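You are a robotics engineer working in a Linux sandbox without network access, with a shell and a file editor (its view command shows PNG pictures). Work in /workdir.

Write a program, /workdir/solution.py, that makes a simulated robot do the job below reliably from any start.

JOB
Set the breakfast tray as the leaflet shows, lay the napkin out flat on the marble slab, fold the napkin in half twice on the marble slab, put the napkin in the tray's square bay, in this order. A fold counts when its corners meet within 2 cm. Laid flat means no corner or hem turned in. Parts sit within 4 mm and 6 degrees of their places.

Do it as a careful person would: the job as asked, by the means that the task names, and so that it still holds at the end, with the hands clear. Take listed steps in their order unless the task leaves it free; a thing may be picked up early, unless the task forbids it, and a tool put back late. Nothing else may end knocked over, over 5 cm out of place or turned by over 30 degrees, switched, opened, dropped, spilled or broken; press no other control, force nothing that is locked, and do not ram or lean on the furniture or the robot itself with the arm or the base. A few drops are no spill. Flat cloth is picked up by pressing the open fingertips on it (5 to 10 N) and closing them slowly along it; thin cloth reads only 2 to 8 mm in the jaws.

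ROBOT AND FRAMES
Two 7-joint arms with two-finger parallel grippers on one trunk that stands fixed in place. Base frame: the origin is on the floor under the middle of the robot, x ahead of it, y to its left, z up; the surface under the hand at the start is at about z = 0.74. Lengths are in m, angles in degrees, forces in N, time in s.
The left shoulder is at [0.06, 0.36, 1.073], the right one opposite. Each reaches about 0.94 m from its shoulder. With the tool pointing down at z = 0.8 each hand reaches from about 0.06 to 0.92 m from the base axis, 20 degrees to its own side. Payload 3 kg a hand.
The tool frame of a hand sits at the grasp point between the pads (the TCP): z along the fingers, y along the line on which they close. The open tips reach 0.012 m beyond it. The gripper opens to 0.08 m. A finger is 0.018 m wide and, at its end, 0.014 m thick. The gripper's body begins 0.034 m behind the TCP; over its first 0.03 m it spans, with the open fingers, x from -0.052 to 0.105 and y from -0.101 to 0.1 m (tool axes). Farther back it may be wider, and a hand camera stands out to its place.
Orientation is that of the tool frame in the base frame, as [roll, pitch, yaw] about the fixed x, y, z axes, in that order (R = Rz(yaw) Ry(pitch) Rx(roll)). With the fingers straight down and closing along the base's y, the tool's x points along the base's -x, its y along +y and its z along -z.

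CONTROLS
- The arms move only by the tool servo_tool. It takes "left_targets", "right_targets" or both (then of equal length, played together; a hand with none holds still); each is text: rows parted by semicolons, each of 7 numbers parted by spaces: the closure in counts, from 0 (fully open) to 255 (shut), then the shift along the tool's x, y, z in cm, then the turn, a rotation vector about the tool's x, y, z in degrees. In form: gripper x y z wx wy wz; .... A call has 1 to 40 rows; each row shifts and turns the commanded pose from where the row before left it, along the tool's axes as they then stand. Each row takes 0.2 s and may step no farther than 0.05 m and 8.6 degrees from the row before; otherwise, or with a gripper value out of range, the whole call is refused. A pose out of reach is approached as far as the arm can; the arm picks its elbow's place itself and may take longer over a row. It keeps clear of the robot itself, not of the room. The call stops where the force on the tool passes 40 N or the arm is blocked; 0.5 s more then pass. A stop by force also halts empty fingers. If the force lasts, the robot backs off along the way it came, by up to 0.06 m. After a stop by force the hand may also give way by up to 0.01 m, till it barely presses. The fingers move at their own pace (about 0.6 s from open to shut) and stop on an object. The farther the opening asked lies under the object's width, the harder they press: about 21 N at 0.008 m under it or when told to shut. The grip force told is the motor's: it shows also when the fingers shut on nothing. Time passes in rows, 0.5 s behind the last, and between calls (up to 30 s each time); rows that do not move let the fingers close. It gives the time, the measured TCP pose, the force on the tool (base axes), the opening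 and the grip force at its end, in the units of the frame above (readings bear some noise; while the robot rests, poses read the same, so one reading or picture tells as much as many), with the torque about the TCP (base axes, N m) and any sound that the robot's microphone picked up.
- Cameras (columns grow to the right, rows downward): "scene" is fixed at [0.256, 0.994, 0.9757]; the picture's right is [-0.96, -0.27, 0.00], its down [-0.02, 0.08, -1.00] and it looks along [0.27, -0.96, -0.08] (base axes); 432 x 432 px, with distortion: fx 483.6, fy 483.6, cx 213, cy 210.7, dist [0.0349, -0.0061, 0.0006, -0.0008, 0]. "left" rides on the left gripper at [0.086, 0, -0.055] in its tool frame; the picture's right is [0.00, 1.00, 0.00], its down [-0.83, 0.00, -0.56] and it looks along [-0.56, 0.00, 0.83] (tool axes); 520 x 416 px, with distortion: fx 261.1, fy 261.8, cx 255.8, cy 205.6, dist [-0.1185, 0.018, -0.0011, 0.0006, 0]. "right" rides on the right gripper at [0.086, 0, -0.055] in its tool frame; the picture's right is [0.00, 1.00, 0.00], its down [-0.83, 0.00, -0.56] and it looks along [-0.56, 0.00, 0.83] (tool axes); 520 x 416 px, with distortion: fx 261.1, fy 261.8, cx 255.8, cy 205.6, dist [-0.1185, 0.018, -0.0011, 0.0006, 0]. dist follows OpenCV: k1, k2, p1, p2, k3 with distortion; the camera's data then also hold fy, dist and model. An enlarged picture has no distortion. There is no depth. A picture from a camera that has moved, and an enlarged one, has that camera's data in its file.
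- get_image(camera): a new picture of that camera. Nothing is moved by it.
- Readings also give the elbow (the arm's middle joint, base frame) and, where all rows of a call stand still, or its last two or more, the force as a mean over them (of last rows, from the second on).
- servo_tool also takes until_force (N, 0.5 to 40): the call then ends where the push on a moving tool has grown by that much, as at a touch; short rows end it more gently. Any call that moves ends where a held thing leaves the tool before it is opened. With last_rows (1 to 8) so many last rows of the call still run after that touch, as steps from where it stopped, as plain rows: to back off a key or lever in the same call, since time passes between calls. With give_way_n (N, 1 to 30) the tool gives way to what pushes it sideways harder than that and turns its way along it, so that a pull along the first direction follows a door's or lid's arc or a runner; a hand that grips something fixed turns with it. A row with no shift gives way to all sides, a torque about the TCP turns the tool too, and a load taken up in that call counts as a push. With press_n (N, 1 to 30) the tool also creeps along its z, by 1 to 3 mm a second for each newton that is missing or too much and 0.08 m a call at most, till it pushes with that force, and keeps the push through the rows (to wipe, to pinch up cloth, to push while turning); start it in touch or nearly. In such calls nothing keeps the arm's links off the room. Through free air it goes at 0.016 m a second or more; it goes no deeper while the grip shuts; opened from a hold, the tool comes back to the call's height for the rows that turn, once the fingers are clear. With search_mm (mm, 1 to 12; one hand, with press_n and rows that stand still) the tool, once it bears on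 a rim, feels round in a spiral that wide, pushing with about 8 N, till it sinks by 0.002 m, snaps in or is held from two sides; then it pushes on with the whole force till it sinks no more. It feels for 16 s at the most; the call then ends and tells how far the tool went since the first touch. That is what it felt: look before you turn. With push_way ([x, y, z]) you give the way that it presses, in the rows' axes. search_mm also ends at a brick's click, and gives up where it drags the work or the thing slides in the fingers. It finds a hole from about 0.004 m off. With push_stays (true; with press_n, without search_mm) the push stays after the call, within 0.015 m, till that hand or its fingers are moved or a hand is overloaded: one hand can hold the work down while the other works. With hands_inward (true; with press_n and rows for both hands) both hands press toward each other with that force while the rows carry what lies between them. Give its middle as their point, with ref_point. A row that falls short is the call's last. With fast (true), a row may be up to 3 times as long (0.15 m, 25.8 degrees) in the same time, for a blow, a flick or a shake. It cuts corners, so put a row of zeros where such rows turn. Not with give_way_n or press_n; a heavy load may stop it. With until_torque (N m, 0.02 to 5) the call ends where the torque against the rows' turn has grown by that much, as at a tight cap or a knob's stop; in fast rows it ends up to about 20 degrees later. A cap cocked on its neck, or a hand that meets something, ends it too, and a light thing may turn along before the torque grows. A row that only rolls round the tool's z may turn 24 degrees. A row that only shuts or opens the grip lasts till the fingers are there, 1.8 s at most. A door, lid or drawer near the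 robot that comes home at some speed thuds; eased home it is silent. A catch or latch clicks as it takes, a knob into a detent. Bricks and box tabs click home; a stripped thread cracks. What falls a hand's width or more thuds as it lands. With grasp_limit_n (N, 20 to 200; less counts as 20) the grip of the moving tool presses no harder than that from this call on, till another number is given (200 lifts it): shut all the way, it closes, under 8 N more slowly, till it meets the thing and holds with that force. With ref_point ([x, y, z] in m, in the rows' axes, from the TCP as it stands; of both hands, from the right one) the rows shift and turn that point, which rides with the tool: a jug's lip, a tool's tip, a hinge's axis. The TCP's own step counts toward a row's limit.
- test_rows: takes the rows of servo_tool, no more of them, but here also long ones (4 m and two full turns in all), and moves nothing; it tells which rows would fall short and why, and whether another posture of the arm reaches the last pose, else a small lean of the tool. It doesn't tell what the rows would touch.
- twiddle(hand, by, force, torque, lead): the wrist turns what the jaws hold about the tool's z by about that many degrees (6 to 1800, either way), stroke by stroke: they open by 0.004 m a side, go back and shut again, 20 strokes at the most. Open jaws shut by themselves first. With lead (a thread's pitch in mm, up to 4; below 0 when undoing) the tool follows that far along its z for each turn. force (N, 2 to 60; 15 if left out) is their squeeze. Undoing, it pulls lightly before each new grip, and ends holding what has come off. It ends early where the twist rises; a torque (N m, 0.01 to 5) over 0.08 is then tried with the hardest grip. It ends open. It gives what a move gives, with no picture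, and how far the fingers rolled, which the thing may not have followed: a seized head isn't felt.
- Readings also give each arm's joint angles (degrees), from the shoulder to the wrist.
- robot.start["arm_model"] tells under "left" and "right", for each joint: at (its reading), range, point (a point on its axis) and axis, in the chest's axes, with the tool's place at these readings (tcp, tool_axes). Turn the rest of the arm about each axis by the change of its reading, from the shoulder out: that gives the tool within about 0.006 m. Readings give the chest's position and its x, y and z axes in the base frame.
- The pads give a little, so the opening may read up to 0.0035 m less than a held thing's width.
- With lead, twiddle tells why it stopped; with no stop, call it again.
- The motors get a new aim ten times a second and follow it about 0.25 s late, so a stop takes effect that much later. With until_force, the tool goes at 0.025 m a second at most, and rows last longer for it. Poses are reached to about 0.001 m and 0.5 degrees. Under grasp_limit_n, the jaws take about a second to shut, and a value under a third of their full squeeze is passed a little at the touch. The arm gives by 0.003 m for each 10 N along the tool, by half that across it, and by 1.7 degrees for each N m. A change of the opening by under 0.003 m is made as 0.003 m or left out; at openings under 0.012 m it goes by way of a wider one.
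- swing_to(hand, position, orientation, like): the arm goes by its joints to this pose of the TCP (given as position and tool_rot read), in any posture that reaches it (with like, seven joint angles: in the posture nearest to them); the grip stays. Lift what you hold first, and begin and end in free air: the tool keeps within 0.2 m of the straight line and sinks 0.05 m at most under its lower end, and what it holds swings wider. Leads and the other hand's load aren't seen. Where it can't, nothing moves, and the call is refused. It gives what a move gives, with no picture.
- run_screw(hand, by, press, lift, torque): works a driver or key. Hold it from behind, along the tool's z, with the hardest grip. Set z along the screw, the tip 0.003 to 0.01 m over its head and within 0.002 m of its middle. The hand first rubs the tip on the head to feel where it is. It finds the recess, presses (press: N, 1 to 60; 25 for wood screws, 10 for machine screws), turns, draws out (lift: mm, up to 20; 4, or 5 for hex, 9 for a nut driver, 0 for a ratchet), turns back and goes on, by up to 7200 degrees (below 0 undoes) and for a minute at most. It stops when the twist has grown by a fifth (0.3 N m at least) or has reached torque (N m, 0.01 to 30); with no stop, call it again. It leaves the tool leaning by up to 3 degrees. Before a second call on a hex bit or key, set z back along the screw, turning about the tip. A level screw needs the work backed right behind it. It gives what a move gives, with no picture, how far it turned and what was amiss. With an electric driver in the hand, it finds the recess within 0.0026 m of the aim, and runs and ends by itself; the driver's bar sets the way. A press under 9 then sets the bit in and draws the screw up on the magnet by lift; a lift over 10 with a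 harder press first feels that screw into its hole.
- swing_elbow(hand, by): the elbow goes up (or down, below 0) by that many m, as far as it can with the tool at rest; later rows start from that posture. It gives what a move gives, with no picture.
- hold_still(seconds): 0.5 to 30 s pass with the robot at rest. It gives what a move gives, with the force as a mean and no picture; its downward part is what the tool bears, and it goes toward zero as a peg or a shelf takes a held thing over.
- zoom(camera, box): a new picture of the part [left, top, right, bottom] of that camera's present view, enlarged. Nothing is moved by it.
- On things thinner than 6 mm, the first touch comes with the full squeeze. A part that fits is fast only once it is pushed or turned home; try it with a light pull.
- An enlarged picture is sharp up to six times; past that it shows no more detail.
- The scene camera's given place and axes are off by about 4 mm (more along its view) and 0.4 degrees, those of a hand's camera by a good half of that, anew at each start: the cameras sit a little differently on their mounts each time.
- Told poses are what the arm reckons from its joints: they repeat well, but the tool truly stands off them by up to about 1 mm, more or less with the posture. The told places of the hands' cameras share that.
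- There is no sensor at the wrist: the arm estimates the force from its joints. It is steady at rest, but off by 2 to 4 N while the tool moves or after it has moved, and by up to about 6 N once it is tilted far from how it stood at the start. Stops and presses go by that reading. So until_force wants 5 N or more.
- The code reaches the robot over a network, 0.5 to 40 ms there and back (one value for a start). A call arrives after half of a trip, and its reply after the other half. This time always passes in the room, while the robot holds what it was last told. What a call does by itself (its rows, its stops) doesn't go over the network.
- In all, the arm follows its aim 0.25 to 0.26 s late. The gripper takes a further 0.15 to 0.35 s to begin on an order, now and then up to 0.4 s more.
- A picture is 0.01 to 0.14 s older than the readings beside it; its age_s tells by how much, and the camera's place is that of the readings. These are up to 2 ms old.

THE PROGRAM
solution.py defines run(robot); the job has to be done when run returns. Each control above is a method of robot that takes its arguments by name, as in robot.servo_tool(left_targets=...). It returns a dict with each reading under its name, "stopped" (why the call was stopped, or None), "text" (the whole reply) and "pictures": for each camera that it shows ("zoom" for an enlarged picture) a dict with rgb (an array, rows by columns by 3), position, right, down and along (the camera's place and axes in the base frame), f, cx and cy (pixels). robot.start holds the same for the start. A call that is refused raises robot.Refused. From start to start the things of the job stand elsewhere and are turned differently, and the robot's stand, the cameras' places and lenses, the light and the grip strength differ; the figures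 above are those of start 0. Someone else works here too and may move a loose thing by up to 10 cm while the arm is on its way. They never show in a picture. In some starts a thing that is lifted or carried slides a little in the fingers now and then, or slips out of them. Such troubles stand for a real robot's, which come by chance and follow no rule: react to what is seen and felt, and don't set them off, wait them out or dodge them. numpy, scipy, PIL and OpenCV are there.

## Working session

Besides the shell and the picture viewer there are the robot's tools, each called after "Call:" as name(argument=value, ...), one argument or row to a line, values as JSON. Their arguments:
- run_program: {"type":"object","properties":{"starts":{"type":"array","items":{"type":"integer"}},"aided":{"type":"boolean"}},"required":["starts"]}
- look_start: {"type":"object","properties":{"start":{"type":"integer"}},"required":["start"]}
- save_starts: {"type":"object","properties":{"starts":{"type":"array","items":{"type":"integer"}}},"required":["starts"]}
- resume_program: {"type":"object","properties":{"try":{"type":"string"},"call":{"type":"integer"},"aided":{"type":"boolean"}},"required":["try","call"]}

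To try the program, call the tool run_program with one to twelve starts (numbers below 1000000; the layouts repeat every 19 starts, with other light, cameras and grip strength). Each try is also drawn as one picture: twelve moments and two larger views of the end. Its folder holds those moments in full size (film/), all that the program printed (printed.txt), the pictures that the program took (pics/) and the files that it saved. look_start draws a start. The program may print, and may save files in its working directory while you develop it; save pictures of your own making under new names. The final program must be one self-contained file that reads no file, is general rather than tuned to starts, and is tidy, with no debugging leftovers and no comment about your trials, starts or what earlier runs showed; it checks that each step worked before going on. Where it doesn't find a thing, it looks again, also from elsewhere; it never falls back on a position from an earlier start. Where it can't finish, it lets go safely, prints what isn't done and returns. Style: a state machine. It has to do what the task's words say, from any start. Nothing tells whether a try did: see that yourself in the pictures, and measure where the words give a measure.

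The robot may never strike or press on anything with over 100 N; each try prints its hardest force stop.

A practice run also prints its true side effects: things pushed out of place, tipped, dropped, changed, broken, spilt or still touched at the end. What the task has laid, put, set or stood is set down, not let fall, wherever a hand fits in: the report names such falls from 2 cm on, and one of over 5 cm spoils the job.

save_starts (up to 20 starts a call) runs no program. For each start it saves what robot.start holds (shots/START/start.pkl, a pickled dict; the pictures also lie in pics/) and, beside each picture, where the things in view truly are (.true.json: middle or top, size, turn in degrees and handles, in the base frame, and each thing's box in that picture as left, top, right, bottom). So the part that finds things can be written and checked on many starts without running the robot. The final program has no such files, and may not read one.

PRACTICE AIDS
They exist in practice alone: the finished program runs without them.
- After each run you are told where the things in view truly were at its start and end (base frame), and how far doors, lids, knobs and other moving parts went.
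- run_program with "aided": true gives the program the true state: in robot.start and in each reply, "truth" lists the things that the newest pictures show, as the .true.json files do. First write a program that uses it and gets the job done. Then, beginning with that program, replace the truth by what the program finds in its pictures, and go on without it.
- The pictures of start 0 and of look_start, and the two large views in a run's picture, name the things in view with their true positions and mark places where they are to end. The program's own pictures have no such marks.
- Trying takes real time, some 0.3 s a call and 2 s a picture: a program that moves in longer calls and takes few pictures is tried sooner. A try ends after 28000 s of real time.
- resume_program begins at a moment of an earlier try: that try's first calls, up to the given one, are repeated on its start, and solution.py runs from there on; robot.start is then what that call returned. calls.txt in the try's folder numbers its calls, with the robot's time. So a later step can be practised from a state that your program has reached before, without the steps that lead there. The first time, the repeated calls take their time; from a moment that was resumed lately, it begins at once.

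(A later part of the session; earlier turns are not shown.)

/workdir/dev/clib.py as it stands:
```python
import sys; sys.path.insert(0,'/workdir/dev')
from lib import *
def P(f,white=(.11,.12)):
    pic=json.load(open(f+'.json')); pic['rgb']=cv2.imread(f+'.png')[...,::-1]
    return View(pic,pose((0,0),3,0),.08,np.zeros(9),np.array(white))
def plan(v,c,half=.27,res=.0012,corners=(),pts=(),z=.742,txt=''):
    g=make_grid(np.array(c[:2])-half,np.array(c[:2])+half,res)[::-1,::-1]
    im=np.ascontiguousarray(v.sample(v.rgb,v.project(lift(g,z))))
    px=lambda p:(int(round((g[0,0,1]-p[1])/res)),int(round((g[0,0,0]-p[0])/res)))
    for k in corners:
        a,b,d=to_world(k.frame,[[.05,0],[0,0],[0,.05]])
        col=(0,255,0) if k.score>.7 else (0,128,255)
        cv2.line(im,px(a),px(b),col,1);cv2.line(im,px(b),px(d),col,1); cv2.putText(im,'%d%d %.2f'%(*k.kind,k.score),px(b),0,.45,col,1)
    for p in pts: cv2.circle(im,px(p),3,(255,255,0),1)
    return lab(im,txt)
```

```bash
cd /workdir && sed -n 304,386p src/70_napkin.py && cat src/60_cloth.py
```

```text
        print("  slide", stopped, arms.aim[hand])  #dev
        arms.move(hand, at_height(arms.aim[hand], HOVER), step=0.02)
        self.heading += goal[2] - start[2]

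    def slide_to_middle(self):
        """Slides the napkin onto the slab, as near to its middle as the leaflet allows."""
        far = min(self.leaflet_foot() - 0.006, 0.14)
        self.slide(self.sheet.frame, self.place(far - self.sheet.size[0] / 2, self.line))

    def drag(self, start, goal, half):
        """Presses the fingers of both hands on the napkin, on either side of one frame, and draws it to the other."""
        arms = self.arms
        first, last = (side_by_side(frame, TIP + 0.003 * (self.folds or 0), half) for frame in (start, goal))
        for hand in ("right", "left"):
            arms.set_opening(hand, 0.02)
            with self.cell.keeping_off(OTHER[hand]):
                if not self.cell.travel(hand, at_height(first[hand], HOVER)):
                    raise Trouble(f"the {hand} hand cannot get over the napkin")
            self.touch(hand, first[hand])
            lag = 0.0015 * unit(bearing(last[hand] - first[hand]))
            last[hand] = at_height(shifted(last[hand], *lag), arms.aim[hand][2])
        stopped = arms.move_both(paths(last), step=0.008, turn=4, press_n=4, settle=1)
        arms.aim = {hand: arms.measured(hand) for hand in HANDS}
        print("  drag", stopped, *[(arms.aim[h] - last[h])[:3] * 1000 for h in HANDS], arms.force("left"), arms.force("right"))  #dev
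        arms.move_both({hand: [at_height(arms.aim[hand], HOVER)] for hand in HANDS}, step=0.02)
        self.heading += goal[2] - start[2]

    def offer(self):
        """Slides the napkin till the noted end sticks out over the table's edge: by its middle where it has to be turned."""
        end, self.end = self.end, None
        goal = self.place(TABLE_EDGE - OVERHANG, self.line)
        if self.folds == 2 or abs(wrap(goal[2] - end.frame[2])) > 40:
            self.slide(*(ahead(frame, FOLDED_SIZE[self.folds][0] / 2) for frame in (end.frame, goal)))
        else:
            self.drag(ahead(end.frame, 0.055), ahead(goal, 0.055), max(end.width / 2 - 0.035, 0.065))
        self.end = end._replace(frame=goal)

    def under_end(self, hands, lean, out, z, opening=OPEN):
        """The poses at the noted end that have the lower fingertips that far out from the table's edge and that far over it."""
        places = self.end_places(*((0.022, 0.012) if self.folds == 1 else (0.016 if len(hands) == 2 else self.end.width / 2,) * 2))
        leaning = side_by_side(self.place(0, self.line), 0, (places["left"] - places["right"])[1] / 2, lean)
        poses = {}
        for hand in hands:
            _, across, along = axes(leaning[hand]).T
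            tip = lift(self.room.on_slab(TABLE_EDGE - out, places[hand][1]), TABLE + z)
            poses[hand] = np.append(tip + SIDE[hand] * opening / 2 * across - TIP * along, leaning[hand][3:])
        return poses

    def scoop(self, hands):
        """Gets a finger of each hand under the overhanging end, lifts that on it and shuts the jaws on it."""
        arms, folds = self.arms, self.folds or 0
        depth, height = 0.028 - 0.003 * folds, 0.007 + 0.005 * folds
        way = ((0.042, 0.02), (0.019, -depth), (0.007, -depth), (0.007, -0.004), (0.002, height))
        for hand in hands:
            ready = self.place(max(-0.17, READY_X - self.room.slab[0]), self.line)
            arms.swing(hand, side_by_side(ready, READY_Z, 0.16, SCOOP_LEANS[0])[hand], -120)
            arms.set_opening(hand, OPEN)
        for lean in SCOOP_LEANS:
            stages = [self.under_end(hands, lean, *place) for place in way]
            if arms.reaches(paths(stages[0], self.under_end(hands, lean, 0.024, -depth - 0.005))):
                break
        stopped = arms.move_both(paths(stages[0]), step=0.03) or arms.move_both(paths(*stages[1:]), step=0.006, settle=1)
        print("  joints", lean, *[arms.reading[hand + "_joint angles"] for hand in hands], stopped)  #dev
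        snap(arms.robot, "under")  #dev
        if stopped or arms.move_fingers(self.under_end(hands, lean, *way[-1], 0), 0, 18):
            raise Trouble("the fingers did not get under the napkin")
        intool(self, "shut")  #dev
        [fingers(self, hand, "shut") for hand in hands]  #dev
        if not all(self.holds(hand) for hand in hands):
            raise Trouble("the napkin's end was not caught")

    def lift_end(self, x, z):
        """Lifts the noted end by both sides to that place and draws it taut.

        Gives the line between the hands, how far left of the end's middle that is, and half of their span.
        """
        arms, end = self.arms, self.end
        self.scoop(("right", "left"))
        self.end, self.folds = None, None
        middle, half = (arms.aim["left"] + arms.aim["right"])[:2] / 2, self.half_span()
        line, aside = to_frame(self.room.slab, middle)[1], to_frame(end.frame, middle)[1]
        self.carry(paths(side_by_side(self.place(-0.215, line), 0.08, half, CARRY_LEAN),
                         side_by_side(self.place(x, line), z, half, CARRY_LEAN)), step=0.02, settle=2)
# ---------------------------------------------------------------- finding the napkin

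NAPKIN = 0.32
CHECK, BAND, FIRST_BAND = 0.0333, 0.0148, 0.002
CLOTH = TABLE + 0.002
KINDS = ((0, 0), (1, 0), (1, 1), (0, 1))

Corner = collections.namedtuple("Corner", "frame kind score")
Sheet = collections.namedtuple("Sheet", "frame size fill points rim", defaults=(1, None, None))
End = collections.namedtuple("End", "frame width points dyes")


def gingham(points, kind, blur=0.003):
    """How deeply the napkin is dyed at points given from one of its corners; the kind tells which corner it is."""
    along = np.where(kind, NAPKIN - points, points)
    band = np.clip((BAND / 2 - np.abs(wrap(along - FIRST_BAND, CHECK))) / blur + 0.5, 0, 1)
    inside = np.clip((NAPKIN / 2 - np.abs(along - NAPKIN / 2)) / blur + 0.5, 0, 1)
    return np.float32(band.mean(-1) * inside.prod(-1))


def dye_at(view, points, z=CLOTH):
    """What a view shows at these points: 0 for cream or no cloth, 0.5 for pink, 1 for red; and which are in sight."""
    tones, seen = view.tones_at(lift(points, z))
    return np.float32(np.interp(redness(tones), (0.05, 0.13, 0.35, 0.65), (0, 0.5, 0.5, 1))), seen


def corner_weight(points):
    """How much each point about a corner counts: the cloth by its tip, and more so the bare ground beside it."""
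    beyond, within = norm(np.minimum(points, 0)), norm(np.maximum(points, 0))
    ground = (beyond > 0.003) & (beyond < 0.019) & (within < 0.05)
    return np.float32(np.where(ground, 4.0, (beyond <= 0.003) & (within < 0.062)))


def fit_patch(view, points, dyes, weights, frame, shift, turn, z=CLOTH):
    """The frame near the given one at which the view shows these dyes best, and how well, up to 1."""
    step, swivel = min(0.003, shift / 2), np.degrees(1.3 / norm(points).max())
    frames = frames_around(frame, (shift, shift, turn), (step, step, swivel * step))
    while True:
        forward, left = (unit(frames[:, None, 2] + angle) for angle in (0, 90))
        shown, seen = dye_at(view, frames[:, None, :2] + points[:, :1] * forward + points[:, 1:] * left, z)
        misfit = np.where(seen, (np.minimum(shown, dyes.max()) - dyes) ** 2, 0.04)
        scores = 1 - misfit @ weights / weights.sum() / 0.07
        frame = frames[scores.argmax()]
        if step < 0.0006:
            return frame, scores.max()
        step /= 2.5
        steps = np.array([step, step, swivel * step])
        frames = frames_around(frame, 2 * steps, steps)


def fit_corner(view, corner, shift=0.004, turn=8):
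    """The corner where the view shows it. One of no kind is just a square end of cloth, of any number of layers."""
    points = make_grid((-0.018, -0.018), (0.068, 0.068), 0.003).reshape(-1, 2)
    points = points[corner_weight(points) > 0]
    weights = corner_weight(points)
    if corner.kind:
        dyes = gingham(points, corner.kind)
    else:
        dyes = np.float32(0.5 * np.clip(points / 0.003 + 0.5, 0, 1).prod(-1))
        weights = np.where(weights > 1, weights, 0.5)
    frame, score = fit_patch(view, points, dyes, weights, corner.frame, shift, turn)
    return Corner(frame, corner.kind, score)


def layer_shift(view, corner):
    """How far the top layer's corner lies within the outline of a folded napkin, told by the place of its checks."""
    outline = fit_corner(view, corner._replace(kind=None), 0.012, 6).frame
    points = make_grid((0.004, 0.004), (0.075, 0.075), 0.003).reshape(-1, 2)
    guess = np.append(to_world(outline, (0.014, 0.014)), outline[2])
    frame, _ = fit_patch(view, points, gingham(points, corner.kind), np.ones(len(points)), guess, 0.015, 8, CLOTH + 0.004)
    return to_frame(outline, frame[:2]).max()


def sheet_corner(sheet, far, hand):
    """The corner of a sheet's rectangle at its far or near end, on that hand's side."""
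    signs = np.array([1 if far else -1, SIDE[hand]])
    return Corner(np.append(to_world(sheet.frame, signs * sheet.size / 2), sheet.frame[2] + bearing(-signs) - 45), None, 0)


def find_sheet(view, grid, heading, z=CLOTH):
    """The ground that the napkin covers, with the rectangle round it, turned nearest to that heading; or None."""
    step = norm(grid[1, 0] - grid[0, 0])
    shown, seen = dye_at(view, grid, z)
    dyed = cv2.morphologyEx(np.uint8((shown > 0.25) & seen), cv2.MORPH_OPEN, np.ones((3, 3)))
    reach = round(0.02 / step)
    disc = cv2.getStructuringElement(cv2.MORPH_ELLIPSE, (2 * reach + 1,) * 2)
    labels, count = ndimage.label(cv2.morphologyEx(np.pad(dyed, reach + 1), cv2.MORPH_CLOSE, disc))
    if not count:
        return None
    covered = ndimage.binary_fill_holes(labels == 1 + np.bincount(labels.ravel())[1:].argmax())
    covered = covered[reach + 1:-reach - 1, reach + 1:-reach - 1]
    points = grid[covered]
    if len(points) * step ** 2 < 0.004:
        return None
    rim = max(cv2.findContours(np.uint8(covered), cv2.RETR_EXTERNAL, cv2.CHAIN_APPROX_NONE)[0], key=len)[::6, 0]
    middle, _, angle = cv2.minAreaRect(np.float32(points))
    frame = np.array([*middle, heading + wrap(angle - heading, 90)])
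    size = np.ptp(to_frame(frame, points), axis=0)
    return Sheet(frame, size, len(points) * step ** 2 / np.prod(size + step / 2), points, grid[rim[:, 1], rim[:, 0]])


def end_between(view, left, right, z):
    """The end of the napkin between two places, with the checks behind it, by which it is known again."""
    frame, width = np.append((left + right) / 2, bearing(left - right) - 90), norm(left - right)
    points = make_grid((0.035, -width / 2 - 0.012), (0.115, width / 2 + 0.012), 0.005).reshape(-1, 2)
    return End(frame, width, points, dye_at(view, to_world(frame, points), z)[0])


def follow_end(view, end, z):
    """That end where the view shows it, near where it should be; or None."""
    frame, score = fit_patch(view, end.points, end.dyes, np.ones(len(end.points)), end.frame, 0.012, 5, z)
    print("  follow", (frame - end.frame) * [1000, 1000, 1], round(score, 2))  #dev
    return end._replace(frame=frame) if score > 0.7 else None


def find_corners(view, low, high):
    """The corners of the napkin that lie open on bare ground within these bounds, the plainest first."""
    grid, around = make_grid(low - 0.072, high + 0.072, 0.002), make_grid((-0.072, -0.072), (0.072, 0.072), 0.002)
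    shown, seen = dye_at(view, grid)
    plan = np.float32(np.where(seen, shown, 0.2))
    choices = [(heading, kind) for heading in np.arange(0, 360, 7.5) for kind in KINDS]
    misfits = []
    for heading, kind in choices:
        points = to_frame(np.array([0, 0, heading]), around)
        weights = corner_weight(points)
        misfits.append(cv2.matchTemplate(plan, gingham(points, kind, 0.005), cv2.TM_SQDIFF,
                                         mask=np.sqrt(weights / weights.sum())))
    least, choice = np.min(misfits, 0), np.argmin(misfits, 0)
    corners = []
    for i, j in np.argwhere((least == ndimage.minimum_filter(least, 21)) & (least < 0.04)):
        heading, kind = choices[choice[i, j]]
        corners.append(fit_corner(view, Corner(np.append(grid[i + 36, j + 36], heading), kind, 0)))
    return sorted(corners, key=lambda corner: -corner.score)


def find_grips(view, sheet):
    """The places to take the napkin by: its open corners, and places on its rim, scored by how like a corner they are."""
    corners = find_corners(view, sheet.points.min(0) - 0.02, sheet.points.max(0) + 0.02)
    grips = [corner for corner in corners if corner.score > 0.9]
    around = [sheet.points[norm(sheet.points - place) < 0.045] for place in sheet.rim]
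    usual = np.percentile([len(points) for points in around], 70)
    for place, points in zip(sheet.rim, around):
        likeness = max([0.5] + [c.score - norm(c.frame[:2] - place) for c in corners if norm(c.frame[:2] - place) < 0.03])
        if all(norm(grip.frame[:2] - place) > 0.04 for grip in grips if grip.kind):
            inward = bearing(points.mean(0) - place)
            grips.append(Corner(np.append(place - 0.005 * unit(inward), inward - 45), None,
                                likeness - 0.75 * max(len(points) / usual - 0.6, 0)))
    return sorted(grips, key=lambda grip: -grip.score)
```

```bash
cd /workdir && cat dev/sm.py; python3 dev/sm.py 056; cat dev/devlog.py | head -120
```

```text
import sys,glob,re,itertools
for d in sorted(glob.glob('/workdir/runs/%s*'%sys.argv[1])):
    try: L=open(d+'/log.txt').read().split('\n')
    except OSError: print(d.split('/')[-1],'no log'); continue
    out=[]
    for l in L:
        if l.startswith('PAIRS'):
            w=l.split(); t=w[1]
            if t.startswith('FREE'): continue
            if t[-1] in '0': out.append(t[:-1])
            else: out.append('%s[%s]'%(t,' '.join(w[2:4]) if t[-1]=='1' else w[7]))
        elif re.match('Trouble|CRASH|SKIP|TRAYMOVED|HARD|SHORT|Gave|The tray',l): out.append('<'+re.sub('Trouble while [^:]*: ','',l)[:11 if l.startswith('SHORT') else 48]+'>')
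        elif l.startswith('  inset') or l.startswith('VAR'): out.append(l.strip())
    res=[]; i=0
    while i<len(out):
        for k in (1,2,3):
            n=1
            while out[i+n*k:i+(n+1)*k]==out[i:i+k]: n+=1
            if n>1: res.append('(%s)x%d'%(' '.join(out[i:i+k]),n)); i+=n*k; break
        else: res.append(out[i]); i+=1
    t=[l for l in L if l.startswith('==')]
    print(d.split('/')[-1],' '.join(res).replace('FOLD_','').replace('_STRIP','').replace('SMOOTH','SM'), t[-1].split()[-1] if t else '')
056_start190 <HARD 104.7 {} stopped in row 18 (left hand): the> (SPREAD SM SM)x2 <the napkin was not caught.> (SM)x2 <the napkin was not caught.> SM OFFER FOLD1[11/10 11/9] OFFER1[9/9 11/10] OFFER1[9/9 11/9] FOLD2[195/194] OFFER2[195/195] <Gave up: time> 897.2
056_start194 SPREAD SM OFFER FOLD1[12/11 12/4] OFFER1[8/6 12/6] OFFER1[8/6 13/5] FOLD2[23/22] (SPREAD)x6 SM OFFER FOLD1[16/15 21/21] OFFER1[17/17 22/22] <Gave up: time> 898.8
056_start195 (SPREAD)x3 <SHORT left > (SPREAD)x2 (SM)x2 OFFER FOLD1[5/4 6/4] OFFER1[5/3 11/9] MIDDLE1[6/4 7/6] OFFER1[6/4 6/4] FOLD2[12/9] OFFER2[11/7] stow[11/9] stow[11/8] stow[12/9] stow[10/7] STOW2[10/7] <Gave up: time> 799.8
056_start196 SPREAD SM OFFER FOLD1[4/3 10/9] OFFER1[3/3 10/10] OFFER1[4/4 8/8] FOLD2[201/201] (SPREAD)x2 SM OFFER FOLD1[9/5 10/10] (SPREAD)x3 <SHORT left > SPREAD <Gave up: time> 891.7
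056_start197 SPREAD SM OFFER FOLD1[3/2 8/7] (OFFER1[3/2 7/6])x2 FOLD2[11/11] OFFER2[11/10] stow[8/7] stow[9/8] stow[10/9] stow[11/11] STOW2[11/11] <Gave up checking the finished tray. Not done: se> 585.2
056_start198 SPREAD SM OFFER FOLD1[2/2 9/8] OFFER1[5/5 8/8] OFFER1[4/4 7/7] FOLD2[11/11] OFFER2[11/11] (stow[16/16])x2 stow[15/15] stow[18/18] STOW2[18/18] <Gave up checking the finished tray. Not done: se> 785.5
056_start201 (SPREAD)x2 SM OFFER FOLD1[16/11 18/18] OFFER1[15/14 18/18] OFFER1[14/11 18/18] FOLD2[194/194] (SPREAD)x3 OFFER MIDDLE OFFER HANG_OUT SM OFFER FOLD1[8/8 9/7] OFFER1[9/8 10/9] <Gave up: time> 887.9
056_start202 <HARD 108.6 {} stopped in row 3 (left hand): the > SPREAD (SM)x2 OFFER HANG_OUT MIDDLE SPREAD SM OFFER FOLD1[9/9 14/14] OFFER1[8/6 15/15] OFFER1[9/8 14/13] FOLD2[9/9] OFFER2[9/8] (stow[8/8] stow[9/9])x2 STOW2[9/9] <HARD 801.7 {} stopped in row 4 (left hand): the > <Gave up: time> 814.0
056_start203 (SPREAD)x2 (SM)x2 (SPREAD)x2 SM (SPREAD)x3 (SM)x2 SPREAD SM OFFER <Gave up: time> 892.4
056_start204 SPREAD SM OFFER FOLD1[5/4 7/7] (OFFER1[4/4 8/8])x2 OFFER1[5/4 8/8] OFFER1[4/4 8/8] OFFER1[3/3 8/8] FOLD2[10/10] OFFER2[10/9] (stow[12/12])x3 stow[13/13] STOW2[13/13] <Gave up checking the finished tray. Not done: se> 794.9
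056_start206 SPREAD SM OFFER FOLD1[6/6 11/7] OFFER1[6/6 11/7] OFFER1[6/6 10/7] FOLD2[10/7] OFFER2[10/7] (stow[9/6])x2 stow[8/6] stow[9/6] STOW2[10/7] (CENTRE2[22/22])x2 CENTRE2[23/23] (<no hand can get at the napkin.>)x15 <Gave up: time> 895.4
056_start208 SPREAD OFFER HANG_OUT MIDDLE SPREAD SM OFFER FOLD1[6/4 19/17] OFFER1[6/2 18/16] OFFER1[7/4 19/17] FOLD2[8/6] OFFER2[7/4] stow[7/3] stow[6/3] stow[6/4] stow[7/3] STOW2[6/3] <HARD 723.5 {} stopped in row 27 (left hand): the> <HARD 828.8 {} stopped in row 27 (left hand): the> <HARD 936.8 {} stopped in row 4 (left hand): the > <Gave up: time> 841.3

# ---- dev only
import pickle as _pk, time as _time
_logf = open('log.txt', 'a')
np.set_printoptions(precision=4, suppress=True, linewidth=200)
NO_TRAY = globals().get('NO_TRAY', False)
def print(*a, end='\n'):
    _logf.write(' '.join(map(str, a)) + end); _logf.flush()
_N = [0]
def keep(name, view):
    _pk.dump(dict(pic=dict(rgb=view.rgb, f=view.focal[0], fy=view.focal[1], cx=view.middle[0], cy=view.middle[1], dist=view.dist, position=view.told_position,
        right=view.told_axes[:, 0], down=view.told_axes[:, 1], along=view.told_axes[:, 2]), tool=view.tool, opening=view.opening, cw=(view.correction, view.white)), open(name + '.pkl', 'wb'))
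    return view
import itertools as _it
COUNT = _it.count(100)
_run = run
def run(robot):
    import traceback
    global VARIANT
    VARIANT = VARIANTS(robot) if 'VARIANTS' in globals() else int(abs(robot.start['pictures']['scene']['position'][0]) * 1e4) if 'scene' in robot.start.get('pictures', {}) else 0
    try:
        _run(robot)
    except Exception:
        print('CRASH', traceback.format_exc())
_SEQ = _it.count(0)
_SC = {}
def snap(robot, tag, picture=True):
    if 'p' not in _SC: _SC['p'] = robot.get_image(camera='scene')['pictures']['scene']
    p = _SC['p']; c = _SC.get('S', np.array([.57, 0])); d = np.array([c[0] - .05, c[1] - .04, .8]) - p['position']
    w = d @ p['along']; x = p['cx'] + p['f'] * (d @ p['right']) / w; y = p['cy'] + p['f'] * (d @ p['down']) / w; r = p['f'] * .27 / w
    H, W = p['rgb'].shape[:2]
    r = robot.zoom(camera='scene', box=[int(max(x - r, 0)), int(max(y - .8 * r, 0)), int(min(x + r, W)), int(min(y + .8 * r, H))])
    cv2.imwrite(f's{next(_SEQ):02d}_{tag.split()[0]}.png', r['pictures']['zoom']['rgb'][..., ::-1])
    for t in r.get('truth', []):
        if 'tray' in t['name'] and 'centre' in t:
            if norm(np.subtract(_SC.setdefault('tray', t['centre']), t['centre'])) > .0015: print('TRAYMOVED', tag, _SC['tray'], t['centre']); _SC['tray'] = t['centre']
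    for t in r.get('truth', []):
        if t['name'] == 'napkin':
            print('NAP', tag, t['own_corners'], t['lies_open'], t['top_z']); return np.array(t['own_corners'])
    print('NAP', tag)
def note(view, corners=(), tag='c'):
    n = next(_SEQ); keep(f'v{n:02d}_{tag}', view); _pk.dump([tuple(c) for c in corners], open(f'c{n:02d}.pkl', 'wb'))
    print(f'  v{n:02d}', *['%d%d %.2f (%.3f %.3f %.0f)' % (*(c.kind or (9, 9)), c.score, *c.frame) for c in corners])
def fingers(n, hand, tag):
    a = n.arms; t = a.measured(hand)
    note(a.zoom(hand, t[:3] + box_points((-.01, .01), (-.03, .03), (-.01, .03)) @ axes(t).T), (), tag)
def report(robot, tag):
    T = snap(robot, tag)
    if T is not None:
        pairs = sorted((norm(T[i] - T[j]) * 1000, norm((T[i] - T[j])[:2]) * 1000) for i in range(4) for j in range(i))
        print('PAIRS', tag, ' '.join('%.0f/%.0f' % p for p in pairs), 'z', np.round((T[:, 2] - TABLE) * 1000))
def watch(job, state):
    if state.name in 'SPREAD SMOOTH HANG_OUT MIDDLE OFFER FOLD STOW CENTRE FREE_NAPKIN'.split():
        report(job.arms.robot, state.name + str(job.napkin.folds or 0))
def intool(n, tag):
    a = n.arms; T = snap(a.robot, tag)
    for h in HANDS if T is not None else ():
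        m = a.measured(h); r = (T - m[:3]) @ axes(m) * 1000
        print('  intool', h, a.opening(h), *[np.round(x, 1) for x in r if norm(x) < 45])
NM={'blue coffee beaker':'beaker','small honey pot':'honey pot','yellow egg cup':'egg cup','boiled egg':'egg','salt shaker':'salt shaker','pepper shaker':'pepper shaker','green butter pot':'butter pot','wooden egg rest':'egg rest'}
def truth(robot, name):
    r = robot.get_image(camera='scene')
    for t in r.get('truth', []):
        if NM.get(t['name']) == name: print('  TRUTH', {k: v for k, v in t.items() if k != 'box'})
```

```bash
cd /workdir && for s in 190 196 201; do echo "=== $s"; awk '/== FOLD/{n++} n==2{print} /PAIRS FOLD2/{exit}' runs/056_start$s/log.txt | cut -c1-260; done; grep -A12 "PAIRS FOLD2" runs/056_start190/log.txt | cut -c1-220
```

```text
=== 190
== FOLD 852.0
  SWING right [  0.3907  -0.1761   0.8703  90.4674  -5.0959 -29.9603] [13.7, -4.2, 11.9, 160.3, -95.8, 16.3, 27.7]
  SWING left [  0.3887   0.1434   0.8701 -89.784    1.9989 -30.0824] [17.5, -2.0, 12.0, 157.8, -96.1, 15.7, 32.5]
  joints -20 [15.4, 17.9, 24.6, 152.3, -119.5, 17.1, 65.4] [28.1, 19.4, 17.5, 147.8, -109.0, 15.9, 61.7] None
NAP under [[0.266, 0.06, 0.764], [0.571, 0.064, 0.746], [0.573, 0.072, 0.744], [0.266, 0.06, 0.745]] 0.49 0.764
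NAP shut [[0.263, 0.06, 0.762], [0.569, 0.061, 0.746], [0.572, 0.07, 0.745], [0.262, 0.06, 0.743]] 0.49 0.763
  intool left 0.0016 [17.4  0.1  0.4] [19.5 -7.3 17.8]
  intool right 0.0019
  v59
  v60
  carry (array([  0.3088,   0.0434,   0.9012, -89.457 ]), 0.0016) (array([ 0.3099, -0.0886,  0.8998, 90.3959]), 0.0019) 
  taut 0.06524092534962117 0.07000301779209236 0.16203096202855186 -0.005101871433087472 [ 3.8 -3.8  1.6] [ 1.6  4.3 -0.8]
NAP taut [[0.309, 0.064, 0.899], [0.542, 0.059, 0.747], [0.544, 0.068, 0.745], [0.302, -0.081, 0.764]] 0.37 0.901
  intool left 0.0016 [16.7 -0.2  0.2]
  intool right 0.0019
  carry (array([  0.3921,   0.0472,   0.8773, -89.4023]), 0.0016) (array([ 0.3952, -0.0914,  0.8768, 90.3959]), 0.0019) 
  carry (array([  0.4472,   0.0479,   0.8272, -89.4023]), 0.0016) (array([ 0.4499, -0.0901,  0.827 , 90.3658]), 0.0019) 
NAP k1 [[0.447, 0.065, 0.825], [0.543, 0.059, 0.746], [0.545, 0.068, 0.745], [0.357, -0.081, 0.745]] 0.31 0.827
  v63 99 0.83 (0.546 0.070 -176)
  v64 99 0.79 (0.556 -0.086 97)
  carry (array([  0.5015,   0.0507,   0.7905, -86.3206]), 0.0016) (array([ 0.5129, -0.0874,  0.7909, 93.7   ]), 0.0019) 
  carry (array([  0.5284,   0.0529,   0.7644, -86.4203]), 0.0016) (array([ 0.5388, -0.0859,  0.7655, 93.7   ]), 0.0019) 
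NAP end [[0.527, 0.07, 0.762], [0.546, 0.061, 0.744], [0.545, 0.069, 0.744], [0.422, -0.086, 0.755]] 0.25 0.766
  intool left 0.0016 [17.3 -0.3  0.7] [ 9.  18.2 19.5] [17.  17.7 18.7]
  intool right 0.0019
  v66 99 0.89 (0.549 0.071 -175)
  v67 99 0.89 (0.561 -0.094 92)
  drawn [2, 4]
NAP FOLD2 [[0.541, 0.073, 0.742], [0.546, 0.062, 0.743], [0.545, 0.069, 0.742], [0.428, -0.085, 0.752]] 0.26 0.764
PAIRS FOLD2 6/6 7/7 12/12 189/189 194/193 195/194 z [ 2.  3.  2. 12.]
=== 196
== FOLD 353.8
  SWING right [  0.4756  -0.1596   0.8701  90.9414  -3.1718 -30.1173] [32.2, 6.9, -11.2, 146.7, -94.3, 12.1, 21.9]
  SWING left [  0.4703   0.1607   0.8701 -89.2145   3.9732 -30.0117] [26.9, 6.1, -5.4, 147.7, -93.2, 13.7, 22.5]
  joints -30 [36.6, 24.9, -3.0, 133.6, -126.4, 12.1, 67.9] [29.4, 24.9, 4.9, 134.5, -119.6, 15.9, 61.4] None
NAP under [[0.412, 0.079, 0.757], [0.725, 0.077, 0.751], [0.727, 0.074, 0.749], [0.42, 0.082, 0.752]] 0.5 0.766
NAP shut [[0.412, 0.079, 0.758], [0.725, 0.077, 0.751], [0.727, 0.074, 0.749], [0.418, 0.083, 0.751]] 0.5 0.762
  intool left 0.0016 [20.   0.3  2.1] [24.6  2.1 10.8]
  intool right 0.0022
  v32
  v33
  carry (array([  0.4647,   0.0597,   0.8997, -89.0909]), 0.0016) (array([ 0.4656, -0.0662,  0.9004, 90.8658]), 0.0022) 
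  taut 0.06291519647186845 0.06760473356208128 0.15743597938981915 -0.004963596402458709 [ 0.4 -4.8 -0.6] [ 1.5  2.8 -0.5]
NAP taut [[0.465, 0.083, 0.895], [0.702, 0.078, 0.751], [0.704, 0.075, 0.749], [0.452, -0.06, 0.763]] 0.39 0.9
  intool left 0.0016 [19.5  0.1  2.7]
  intool right 0.0022
  carry (array([  0.548 ,   0.0634,   0.8774, -89.0799]), 0.0016) (array([ 0.5487, -0.0691,  0.8776, 90.8799]), 0.0022) 
  carry (array([  0.6026,   0.0648,   0.8271, -89.0712]), 0.0016) (array([ 0.604 , -0.068 ,  0.8276, 90.8658]), 0.0022) 
NAP k1 [[0.603, 0.084, 0.823], [0.703, 0.078, 0.751], [0.704, 0.075, 0.749], [0.505, -0.065, 0.749]] 0.32 0.827
  v36 99 0.84 (0.710 0.073 -186)
  v37 99 0.80 (0.712 -0.080 97)
  carry (array([  0.6657,   0.0551,   0.7897, -89.3157]), 0.0016) (array([ 0.6668, -0.0777,  0.7908, 90.6948]), 0.0022) 
  carry (array([  0.6916,   0.0564,   0.7656, -89.316 ]), 0.0016) (array([ 0.6924, -0.0771,  0.7659, 90.6948]), 0.0022) 
NAP end [[0.691, 0.076, 0.761], [0.701, 0.08, 0.749], [0.703, 0.077, 0.749], [0.573, -0.074, 0.763]] 0.26 0.765
  intool left 0.0016 [20.  -0.3  2.5] [25.1  9.8 14. ] [22.1 11.7 14.3]
  intool right 0.0022
  v39 99 0.86 (0.713 0.079 -178)
  v40 99 0.89 (0.717 -0.088 89)
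  drawn [3, 5]
NAP FOLD2 [[0.707, 0.077, 0.749], [0.7, 0.081, 0.748], [0.703, 0.079, 0.748], [0.581, -0.079, 0.763]] 0.26 0.763
PAIRS FOLD2 4/4 5/4 8/8 200/199 200/200 201/201 z [ 9.  8.  8. 23.]
=== 201
== FOLD 418.7
  SWING right [  0.3914  -0.2282   0.87    90.8415 -11.2934 -30.0673] [6.8, -7.6, 13.3, 164.0, -95.5, 18.7, 21.1]
  SWING left [  0.3866   0.0914   0.8697 -89.327    0.4595 -30.1967] [28.0, 1.7, 8.7, 153.5, -89.8, 18.0, 33.1]
  joints -30 [13.1, 15.0, 21.4, 154.4, -137.5, 23.7, 77.7] [35.0, 23.0, 15.5, 139.7, -106.3, 24.9, 61.6] None
NAP under [[0.319, 0.016, 0.742], [0.316, 0.014, 0.765], [0.616, 0.027, 0.748], [0.623, 0.01, 0.748]] 0.49 0.767
NAP shut [[0.318, 0.017, 0.74], [0.31, 0.014, 0.763], [0.616, 0.027, 0.748], [0.623, 0.01, 0.748]] 0.49 0.763
  intool left 0.0015 [29.3 -4.1 21.1] [23.8  0.3 -2.4]
  intool right 0.0018
  v36
  v37
  carry (array([  0.3652,  -0.0085,   0.9001, -88.8734]), 0.0015) (array([ 0.3655, -0.1353,  0.8997, 90.6604]), 0.0018) 
  taut 0.06259347622709938 0.06750362953204812 0.15680929629600768 -0.004832665496697651 [ 3.  -2.8  1.7] [ 2.4  0.8 -2.3]
NAP taut [[0.336, -0.104, 0.775], [0.368, 0.018, 0.901], [0.594, 0.028, 0.747], [0.602, 0.011, 0.748]] 0.39 0.901
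  intool left 0.0015 [22.8  3.8 -1.7]
  intool right 0.0018
  carry (array([  0.4486,  -0.0054,   0.8776, -89.5909]), 0.0015) (array([ 0.4474, -0.1385,  0.8775, 90.7146]), 0.0018) 
  carry (array([  0.5045,  -0.0048,   0.8273, -89.5909]), 0.0015) (array([ 0.5027, -0.1378,  0.8276, 90.7146]), 0.0018) 
NAP k1 [[0.409, -0.128, 0.741], [0.506, 0.019, 0.826], [0.594, 0.028, 0.747], [0.602, 0.011, 0.748]] 0.31 0.827
  v40 99 0.82 (0.603 0.021 -176)
  v41 99 0.78 (0.622 -0.124 106)
  carry (array([  0.562 ,  -0.0015,   0.7902, -82.6897]), 0.0015) (array([ 0.5755, -0.1327,  0.7901, 97.605 ]), 0.0018) 
  carry (array([  0.5876,   0.0022,   0.7646, -82.6845]), 0.0015) (array([ 0.6022, -0.1301,  0.7659, 97.5   ]), 0.002) 
NAP end [[0.476, -0.138, 0.752], [0.586, 0.026, 0.763], [0.602, 0.036, 0.744], [0.611, 0.02, 0.746]] 0.27 0.775
  intool left 0.0015 [23.8  1.4 -0.8] [33.6 18.5 17.3] [16.5 25.4 17.1]
  intool right 0.002
  v43 99 0.83 (0.610 0.032 -172)
  v44 99 0.87 (0.648 -0.113 111)
  drawn [8, 27]
  carry (array([  0.5205,  -0.0193,   0.8216, -75.7281]), 0.0015) (array([  0.551 ,  -0.1486,   0.8217, 104.8109]), 0.0018) 
  carry (array([  0.5347,  -0.0158,   0.8666, -75.2909]), 0.0015) (array([  0.5654,  -0.1449,   0.8674, 104.8109]), 0.0018) 
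  carry (array([  0.5728,  -0.006 ,   0.7905, -75.4787]), 0.0015) (array([  0.604 ,  -0.1346,   0.7911, 104.6899]), 0.0018) 
  carry (array([  0.5984,   0.0017,   0.7652, -75.4   ]), 0.0015) (array([  0.6284,  -0.1286,   0.7659, 104.6948]), 0.002) 
NAP end [[0.504, -0.132, 0.751], [0.596, 0.025, 0.764], [0.602, 0.036, 0.741], [0.612, 0.021, 0.744]] 0.26 0.769
  intool left 0.0015 [23.2  3.6 -1.2] [34.6 12.1 20.8] [17.3 18.  19.5]
  intool right 0.002
  v46 99 0.84 (0.609 0.033 -168)
  v47 99 0.88 (0.652 -0.120 102)
  drawn [1, 3]
NAP FOLD2 [[0.514, -0.136, 0.75], [0.616, 0.029, 0.744], [0.605, 0.035, 0.741], [0.616, 0.02, 0.743]] 0.26 0.77
PAIRS FOLD2 9/9 13/13 19/19 187/186 194/194 194/194 z [10.  4.  1.  3.]
PAIRS FOLD2 6/6 7/7 12/12 189/189 194/193 195/194 z [ 2.  3.  2. 12.]
== READ_NAPKIN 885.5
  v69
  sheet (array([-0.018 ,  0.0405, 10.446 ]), array([0.166 , 0.1684]), np.float64(0.912))
  meet 18 [166. 168.]
  v70 99 0.86 (0.388 0.051 -84) 99 0.87 (0.411 -0.117 10)
== OFFER 897.2
  slide None [ 0.329  -0.0156  0.7547 -3.6003 -0.2122 -0.187 ]
NAP OFFER2 [[0.408, 0.067, 0.742], [0.412, 0.056, 0.743], [0.412, 0.063, 0.743], [0.27, -0.07, 0.748]] 0.25 0.759
PAIRS OFFER2 6/6 7/7 12/12 190/190 195/194 195/195 z [2. 3. 3. 8.]
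Gave up: time
```

```bash
cd /workdir && cat dev/see.py; ls runs/056_start196 | tr '\n' ' '
```

```text
import sys; sys.path.insert(0,'/workdir/dev')
from clib import *
import re
# usage: see.py cols scale run[:glob,glob] ...   (zoomed views are drawn as plans)
cols=int(sys.argv[1]); sc=float(sys.argv[2]); ims=[]
for a in sys.argv[3:]:
    d,_,g=a.partition(':'); 
    for d in sorted(glob.glob('/workdir/runs/'+d+('*' if d.endswith('_') else ''))):
        fs=[f for gg in (g or '[sv][0-9][0-9]*_*').split(',') for f in glob.glob(f'{d}/{gg}')]
        for f in sorted(set(fs),key=lambda f:int(re.match(r'\d+',os.path.basename(f)[1:])[0])):
            n=os.path.basename(f)[:-4]
            if f.endswith('png'): im=cv2.imread(f)[...,::-1]
            else:
                v=V(d,n); cf=f'{d}/c{n[1:].split("_")[0]}.pkl'; cs=[Corner(*c) for c in pickle.load(open(cf,'rb'))] if os.path.exists(cf) else []
                im=v.rgb.copy()
                for k in cs:
                    p=np.round(v.project(lift(to_world(k.frame,[[.05,0],[0,0],[0,.05]]),CLOTH))).astype(np.int32)
                    cv2.polylines(im,[p],False,(0,255,0) if k.score>.7 else (0,128,255),1)
                im=up(im)
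            im=cv2.resize(im,(int(520*sc),int(416*sc)),interpolation=cv2.INTER_AREA)
            ims.append(lab(im,d.split('start')[-1]+' '+n))
mont(ims,cols,'/workdir/view/a.png')
c00.pkl c01.pkl c02.pkl c03.pkl c06.pkl c08.pkl c09.pkl c11.pkl c14.pkl c15.pkl c18.pkl c19.pkl c21.pkl c22.pkl c24.pkl c25.pkl c27.pkl c29.pkl c32.pkl c33.pkl c36.pkl c37.pkl c39.pkl c40.pkl c42.pkl c43.pkl c44.pkl c46.pkl c47.pkl c48.pkl c51.pkl c53.pkl c54.pkl c56.pkl c59.pkl c60.pkl c63.pkl c64.pkl c66.pkl c67.pkl c69.pkl c70.pkl c71.pkl c73.pkl c74.pkl c75.pkl c78.pkl c79.pkl c82.pkl c83.pkl c86.pkl calls.txt film film.png log.txt pics printed.txt s04_taut.png s05_SPREAD0.png s07_SMOOTH0.png s10_OFFER0.png s12_under.png s13_shut.png s16_taut.png s17_k1.png s20_end.png s23_FOLD1.png s26_OFFER1.png s28_OFFER1.png s30_under.png s31_shut.png s34_taut.png s35_k1.png s38_end.png s41_FOLD2.png s45_SPREAD0.png s49_taut.png s50_SPREAD0.png s52_SMOOTH0.png s55_OFFER0.png s57_under.png s58_shut.png s61_taut.png s62_k1.png s65_end.png s68_FOLD1.png s72_SPREAD0.png s76_taut.png s77_SPREAD0.png s80_taut.png s81_SPREAD0.png s84_taut.png s85_SPREAD0.png solution.py v00_survey.pkl v01_pair.pkl v02_c.pkl v03_c.pkl v06_survey.pkl v08_survey.pkl v09_end.pkl v11_survey.pkl v14_shut.pkl v15_shut.pkl v18_k1.pkl v19_k1.pkl v21_end.pkl v22_end.pkl v24_survey.pkl v25_end.pkl v27_survey.pkl v29_survey.pkl v32_shut.pkl v33_shut.pkl v36_k1.pkl v37_k1.pkl v39_end.pkl v40_end.pkl v42_survey.pkl v43_pair.pkl v44_c.pkl v46_survey.pkl v47_pair.pkl v48_c.pkl v51_survey.pkl v53_survey.pkl v54_end.pkl v56_survey.pkl v59_shut.pkl v60_shut.pkl v63_k1.pkl v64_k1.pkl v66_end.pkl v67_end.pkl v69_survey.pkl v70_pair.pkl v71_c.pkl v73_survey.pkl v74_pair.pkl v75_c.pkl v78_survey.pkl v79_pair.pkl v82_survey.pkl v83_pair.pkl v86_survey.pkl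 
```

```bash
cd /workdir && ls runs | cut -d_ -f1 | uniq | tail -8; a=$(ls -d runs/054_* | head -1); diff <(sed -n '/handling the napkin/,/the job$/p' $a/solution.py) <(sed -n '/handling the napkin/,/the job$/p' runs/056_start196/solution.py) | cut -c1-200
```

```text
049
050
051
052
053
054
055
056
10a11
> WELL_OUT = 0.8
59c60,63
<     FOLD_PATH = ((0.14, 0.135, CARRY_LEAN), (0.085, 0.085, CARRY_LEAN), (0.045, 0.048, 0), (0.019, 0.023, 0))
---
>     # The stages of a fold: how far the hands are short of the far end, how high, and how they lean.
>     FOLD_OVER = ((0.14, 0.135, CARRY_LEAN), (0.085, 0.085, CARRY_LEAN))
>     FOLD_DOWN = ((0.045, 0.048, 0), (0.019, 0.023, 0))
>     FOLD_AGAIN = ((0.1, 0.08, CARRY_LEAN), (0.085, 0.125, CARRY_LEAN))
65a70
>         self.kinds = {}
145c150
<         """Whether the napkin shows its whole square, with all four corners turned out."""
---
>         """Whether the napkin shows its whole square, with all four corners turned out. Notes which is which."""
148,150c153,171
<         corners = [self.open_corner(far, hand) for far in (False, True) for hand in HANDS]
<         print("  flat", *["%d%d %.2f %s" % (*c.kind, c.score, c.frame) for c in corners])  #dev
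<         return min(corner.score for corner in corners) > 0.75
---
>         corners = {(far, hand): self.open_corner(far, hand) for far in (False, True) for hand in HANDS}
>         print("  flat", *["%d%d %.2f %s" % (*c.kind, c.score, c.frame) for c in corners.values()])  #dev
>         self.kinds = {hand: corners[False, hand].kind for hand in HANDS}
>         return min(corner.score for corner in corners.values()) > WELL_OUT
> 
>     def corners_meet(self, slack=0.0):
>         """Whether the corners that the last fold laid on top have come to lie on those below."""
>         if self.folds == 1:
>             sheet = Sheet(self.sheet.frame + [0, 0, 90], self.sheet.size[::-1])
>             tops = [sheet_corner(sheet, True, hand)._replace(kind=kind[::-1]) for hand, kind in self.kinds.items()]
>             print("  tips", [round(fit_corner(self.view, top, 0.014, 8).score, 2) for top in tops])  #dev
>             if min(fit_corner(self.view, top, 0.014, 8).score for top in tops) < 0.7:
>                 return False
>         else:
>             sheet, (along_hem, along_side) = self.sheet, self.kinds["left"]
>             tops = [sheet_corner(sheet, True, "left")._replace(kind=(along_hem, 1 - along_side))]
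>         shift = max(layer_shift(self.view, top) for top in tops)
>         print("  meet", round(shift * 1000), np.round(sheet.size * 1000))  #dev
>         return max(shift - 0.001, *(self.sheet.size - FOLDED_SIZE[self.folds])) < 0.0175 + slack
481,498c502,503
<     def smooth(self, hand, corner):
<         """Pins the cloth beside a corner with one finger, and strokes the tip out flat with the other."""
<         arms, stroke = self.arms, 0.042
<         way = (0.011, 0.011, 0 if abs(wrap(corner.frame[2] - self.heading, 180)) > 45 else 90)
<         inward = unit(corner.frame[2] + way[2])
<         ends = [shifted(pinch_pose(corner.frame, way, 0, pitch, 1.4 * inward), *(0.017 * inward)) for pitch in (0, -8, -16)]
<         end = next((p for p in ends if self.room.clearance(shifted(p, dz=0.007), hand_points(0.013 + stroke))), None)
<         if end is None:
<             print("  NOROOM")  #dev
<             return
<         start = shifted(end, *((stroke / 2 + 0.002) * inward))
<         arms.set_opening(hand, 0.013)
<         if not self.cell.travel(hand, at_height(start, HOVER)):
<             raise Trouble(f"the {hand} hand cannot get over the napkin's corner")
<         self.touch(hand, start)
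<         arms.move_fingers({hand: at_height(end, arms.aim[hand][2])}, 0.013 + stroke, 9, press_n=4)
<         print("  smooth", arms.aim[hand], arms.opening(hand), arms.force(hand))  #dev
<         arms.move(hand, at_height(arms.aim[hand], HOVER), step=0.02)
---
>     def smooth(self, hand, corner, turned_in):
>         """Pins the cloth beside a corner with one finger, and strokes the tip out flat with the other.
500,507c505,531
<     def smooth_corners(self):
<         """Smooths the far corners, which have been pinched, and any other that does not lie well."""
<         for hand in ("right", "left"):
<             self.cell.park(OTHER[hand])
<             for far in (True, False):
<                 corner = self.open_corner(far, hand)
<                 if far or corner.score < 0.88:
<                     self.smooth(hand, corner)
---
>         A tip that is turned in gets a long stroke, which meets it head on where there is room for that.
>         """
>         arms, hem = self.arms, 0 if abs(wrap(corner.frame[2] - self.heading, 180)) > 45 else 90
>         ways = [(0.006, 0.006, 45), (0, 0.024, 0) if hem == 0 else (0.024, 0, 90)] if turned_in else []
>         ways.append((0, 0.011, 0) if hem == 0 else (0.011, 0, 90))
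>         opening = 0.078 if turned_in else 0.055
>         for way, pitch in itertools.product(ways, (0, -8, -16)):
>             inward = unit(corner.frame[2] + way[2])
>             end = shifted(pinch_pose(corner.frame, way, 0, pitch, 1.4 * inward), *(opening / 2 * inward))
>             start = shifted(end, *((opening / 2 - 0.0045) * inward))
>             if self.room.clearance(shifted(end, dz=0.007), hand_points(opening)):
>                 arms.set_opening(hand, 0.013)
>                 if self.cell.travel(hand, at_height(start, HOVER)):
>                     self.touch(hand, start)
>                     arms.move_fingers({hand: at_height(end, arms.aim[hand][2])}, opening, round(opening / 0.006), press_n=4)
>                     print("  smooth", way, pitch, arms.aim[hand], arms.opening(hand), arms.force(hand))  #dev
>                     arms.move(hand, at_height(arms.aim[hand], HOVER), step=0.02)
>                     return
>         print("  NOROOM")  #dev
> 
>     def smooth_corners(self, again):
>         """Smooths the corners that do not lie well, and at first also the far ones, which have been pinched."""
>         for hand, far in itertools.product(("right", "left"), (True, False)):
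>             corner = self.open_corner(far, hand)
>             if corner.score < 0.88 or (far and not again):
>                 self.cell.park(OTHER[hand])
>                 self.smooth(hand, corner, corner.score < WELL_OUT and (again or not far))
527c551,554
<         """Takes the near end by both sides and lays it on the far end, which it finds on the way."""
---
>         """Takes the near end by both sides and lays it on the far end, which it finds on the way.
> 
>         Where the lower layer has been drawn along, the end is lifted and laid once more.
>         """
531a559,568
> 
>         def carry_over(corners, stages):
>             left, right = (corner.frame[:2] for corner in corners.values())
>             end = np.append((left + right) / 2, bearing(left - right) - 90)
>             end[:2] = to_world(end, (-0.004 * (folds == 0), aside + (norm(left - right) - width) / 2 * folds))
>             for stage, (back, z, lean) in enumerate(stages):
>                 goals = {hand: side_by_side(ahead(end, -back - deeper[hand]), z + 0.003 * folds, half, lean)[hand] for hand in HANDS}
>                 self.carry(paths(goals), step=0.015, settle=2 * (stage == len(stages) - 1))
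>             return end[2]
> 
534,549c571,583
<         for stage, (back, z, lean) in enumerate(self.FOLD_PATH):
<             left, right = (corner.frame[:2] for corner in corners.values())
<             heading = bearing(left - right) - 90
<             shift = (-back - 0.004 * (folds == 0), aside + (norm(left - right) - width) / 2 * folds)
<             frame = np.append(to_world(np.append((left + right) / 2, heading), shift), heading)
<             goals = {hand: side_by_side(ahead(frame, -deeper[hand]), z + 0.003 * folds, half, lean)[hand] for hand in HANDS}
<             self.carry(paths(goals), step=0.015, settle=2 * (stage % 2))
<             if stage == 1:
<                 snap(arms.robot, "k1")  #dev
<                 views = {hand: arms.look(hand) for hand in HANDS}
<                 corners = {hand: fit_corner(views[hand], corner, 0.03, 10) for hand, corner in corners.items()}
<                 [note(views[h], [corners[h]], "k1") for h in HANDS]  #dev
<                 if min(corner.score for corner in corners.values()) < 0.62:
<                     raise Trouble("the far corners of the napkin do not show")
<         intool(self, "end")  #dev
<         [note(arms.look(hand), (), "end") for hand in HANDS]  #dev
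---
>         carry_over(corners, self.FOLD_OVER)
>         snap(arms.robot, "k1")  #dev
>         corners = self.far_corners(corners, 0.0, 0.03)
>         heading = carry_over(corners, self.FOLD_DOWN)
>         for _ in range(2):
>             intool(self, "end")  #dev
>             seen = self.far_corners(corners, 0.012, 0.024)
>             drawn = {hand: (seen[hand].frame - corners[hand].frame)[:2] @ unit(heading) for hand in HANDS}
>             print("  drawn", [round(d * 1000) for d in drawn.values()])  #dev
>             if sum(drawn.values()) < 0.026:
>                 break
>             corners = {hand: c._replace(frame=c.frame + lift(drawn[hand] * unit(heading), 0)) for hand, c in corners.items()}
>             heading = carry_over(corners, self.FOLD_AGAIN + self.FOLD_DOWN)
551d584
<         [fingers(self, hand, "open") for hand in HANDS]  #dev
554a588,597
>     def far_corners(self, corners, farther, doubt):
>         """The corners of the lower layer, where the hands see them beside the layer that they hold."""
>         views = {hand: self.arms.look(hand) for hand in HANDS}
>         seen = {hand: fit_corner(views[hand], corner._replace(frame=corner.frame + [farther, 0, 0]), doubt, 330 * doubt)
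>                 for hand, corner in corners.items()}
>         [note(views[h], [seen[h]], "end" if farther else "k1") for h in HANDS]  #dev
>         if min(corner.score for corner in seen.values()) < 0.62:
>             raise Trouble("the far corners of the napkin do not show")
>         return seen
> 
571c614
<                    for x, y, z in ((0.01, 0.2, 0.05), (0.003, 0.14, 0.075), (0, 0.04, 0.075), (0, -0.01, 0.055), (0, -0.043, 0.042))]
---
>                    for x, y, z in ((0.01, 0.2, 0.05), (0.003, 0.14, 0.075), (0, 0.04, 0.075), (0, -0.01, 0.055), (0, -0.05, 0.042))]
577c620
<         self.heading, self.expected_y = room.tray[2], -0.29
---
>         self.heading, self.expected_y = room.tray[2] + 90, -0.29
581c624
<         self.slide(self.sheet.frame, np.append(to_world(tray, BAY), tray[2]), TRAY_FLOOR)
---
>         self.slide(self.sheet.frame, np.append(to_world(tray, BAY), tray[2] + 90), TRAY_FLOOR)
```

```bash
cd /workdir && python3 dev/see.py 4 0.8 056_start196:s30*,s31*,v32*,s34* 056_start190:s57*,s58*,v59*,s61* 056_start201:s34*,s35*,v36*,s38*
```

```text
(no output)
```

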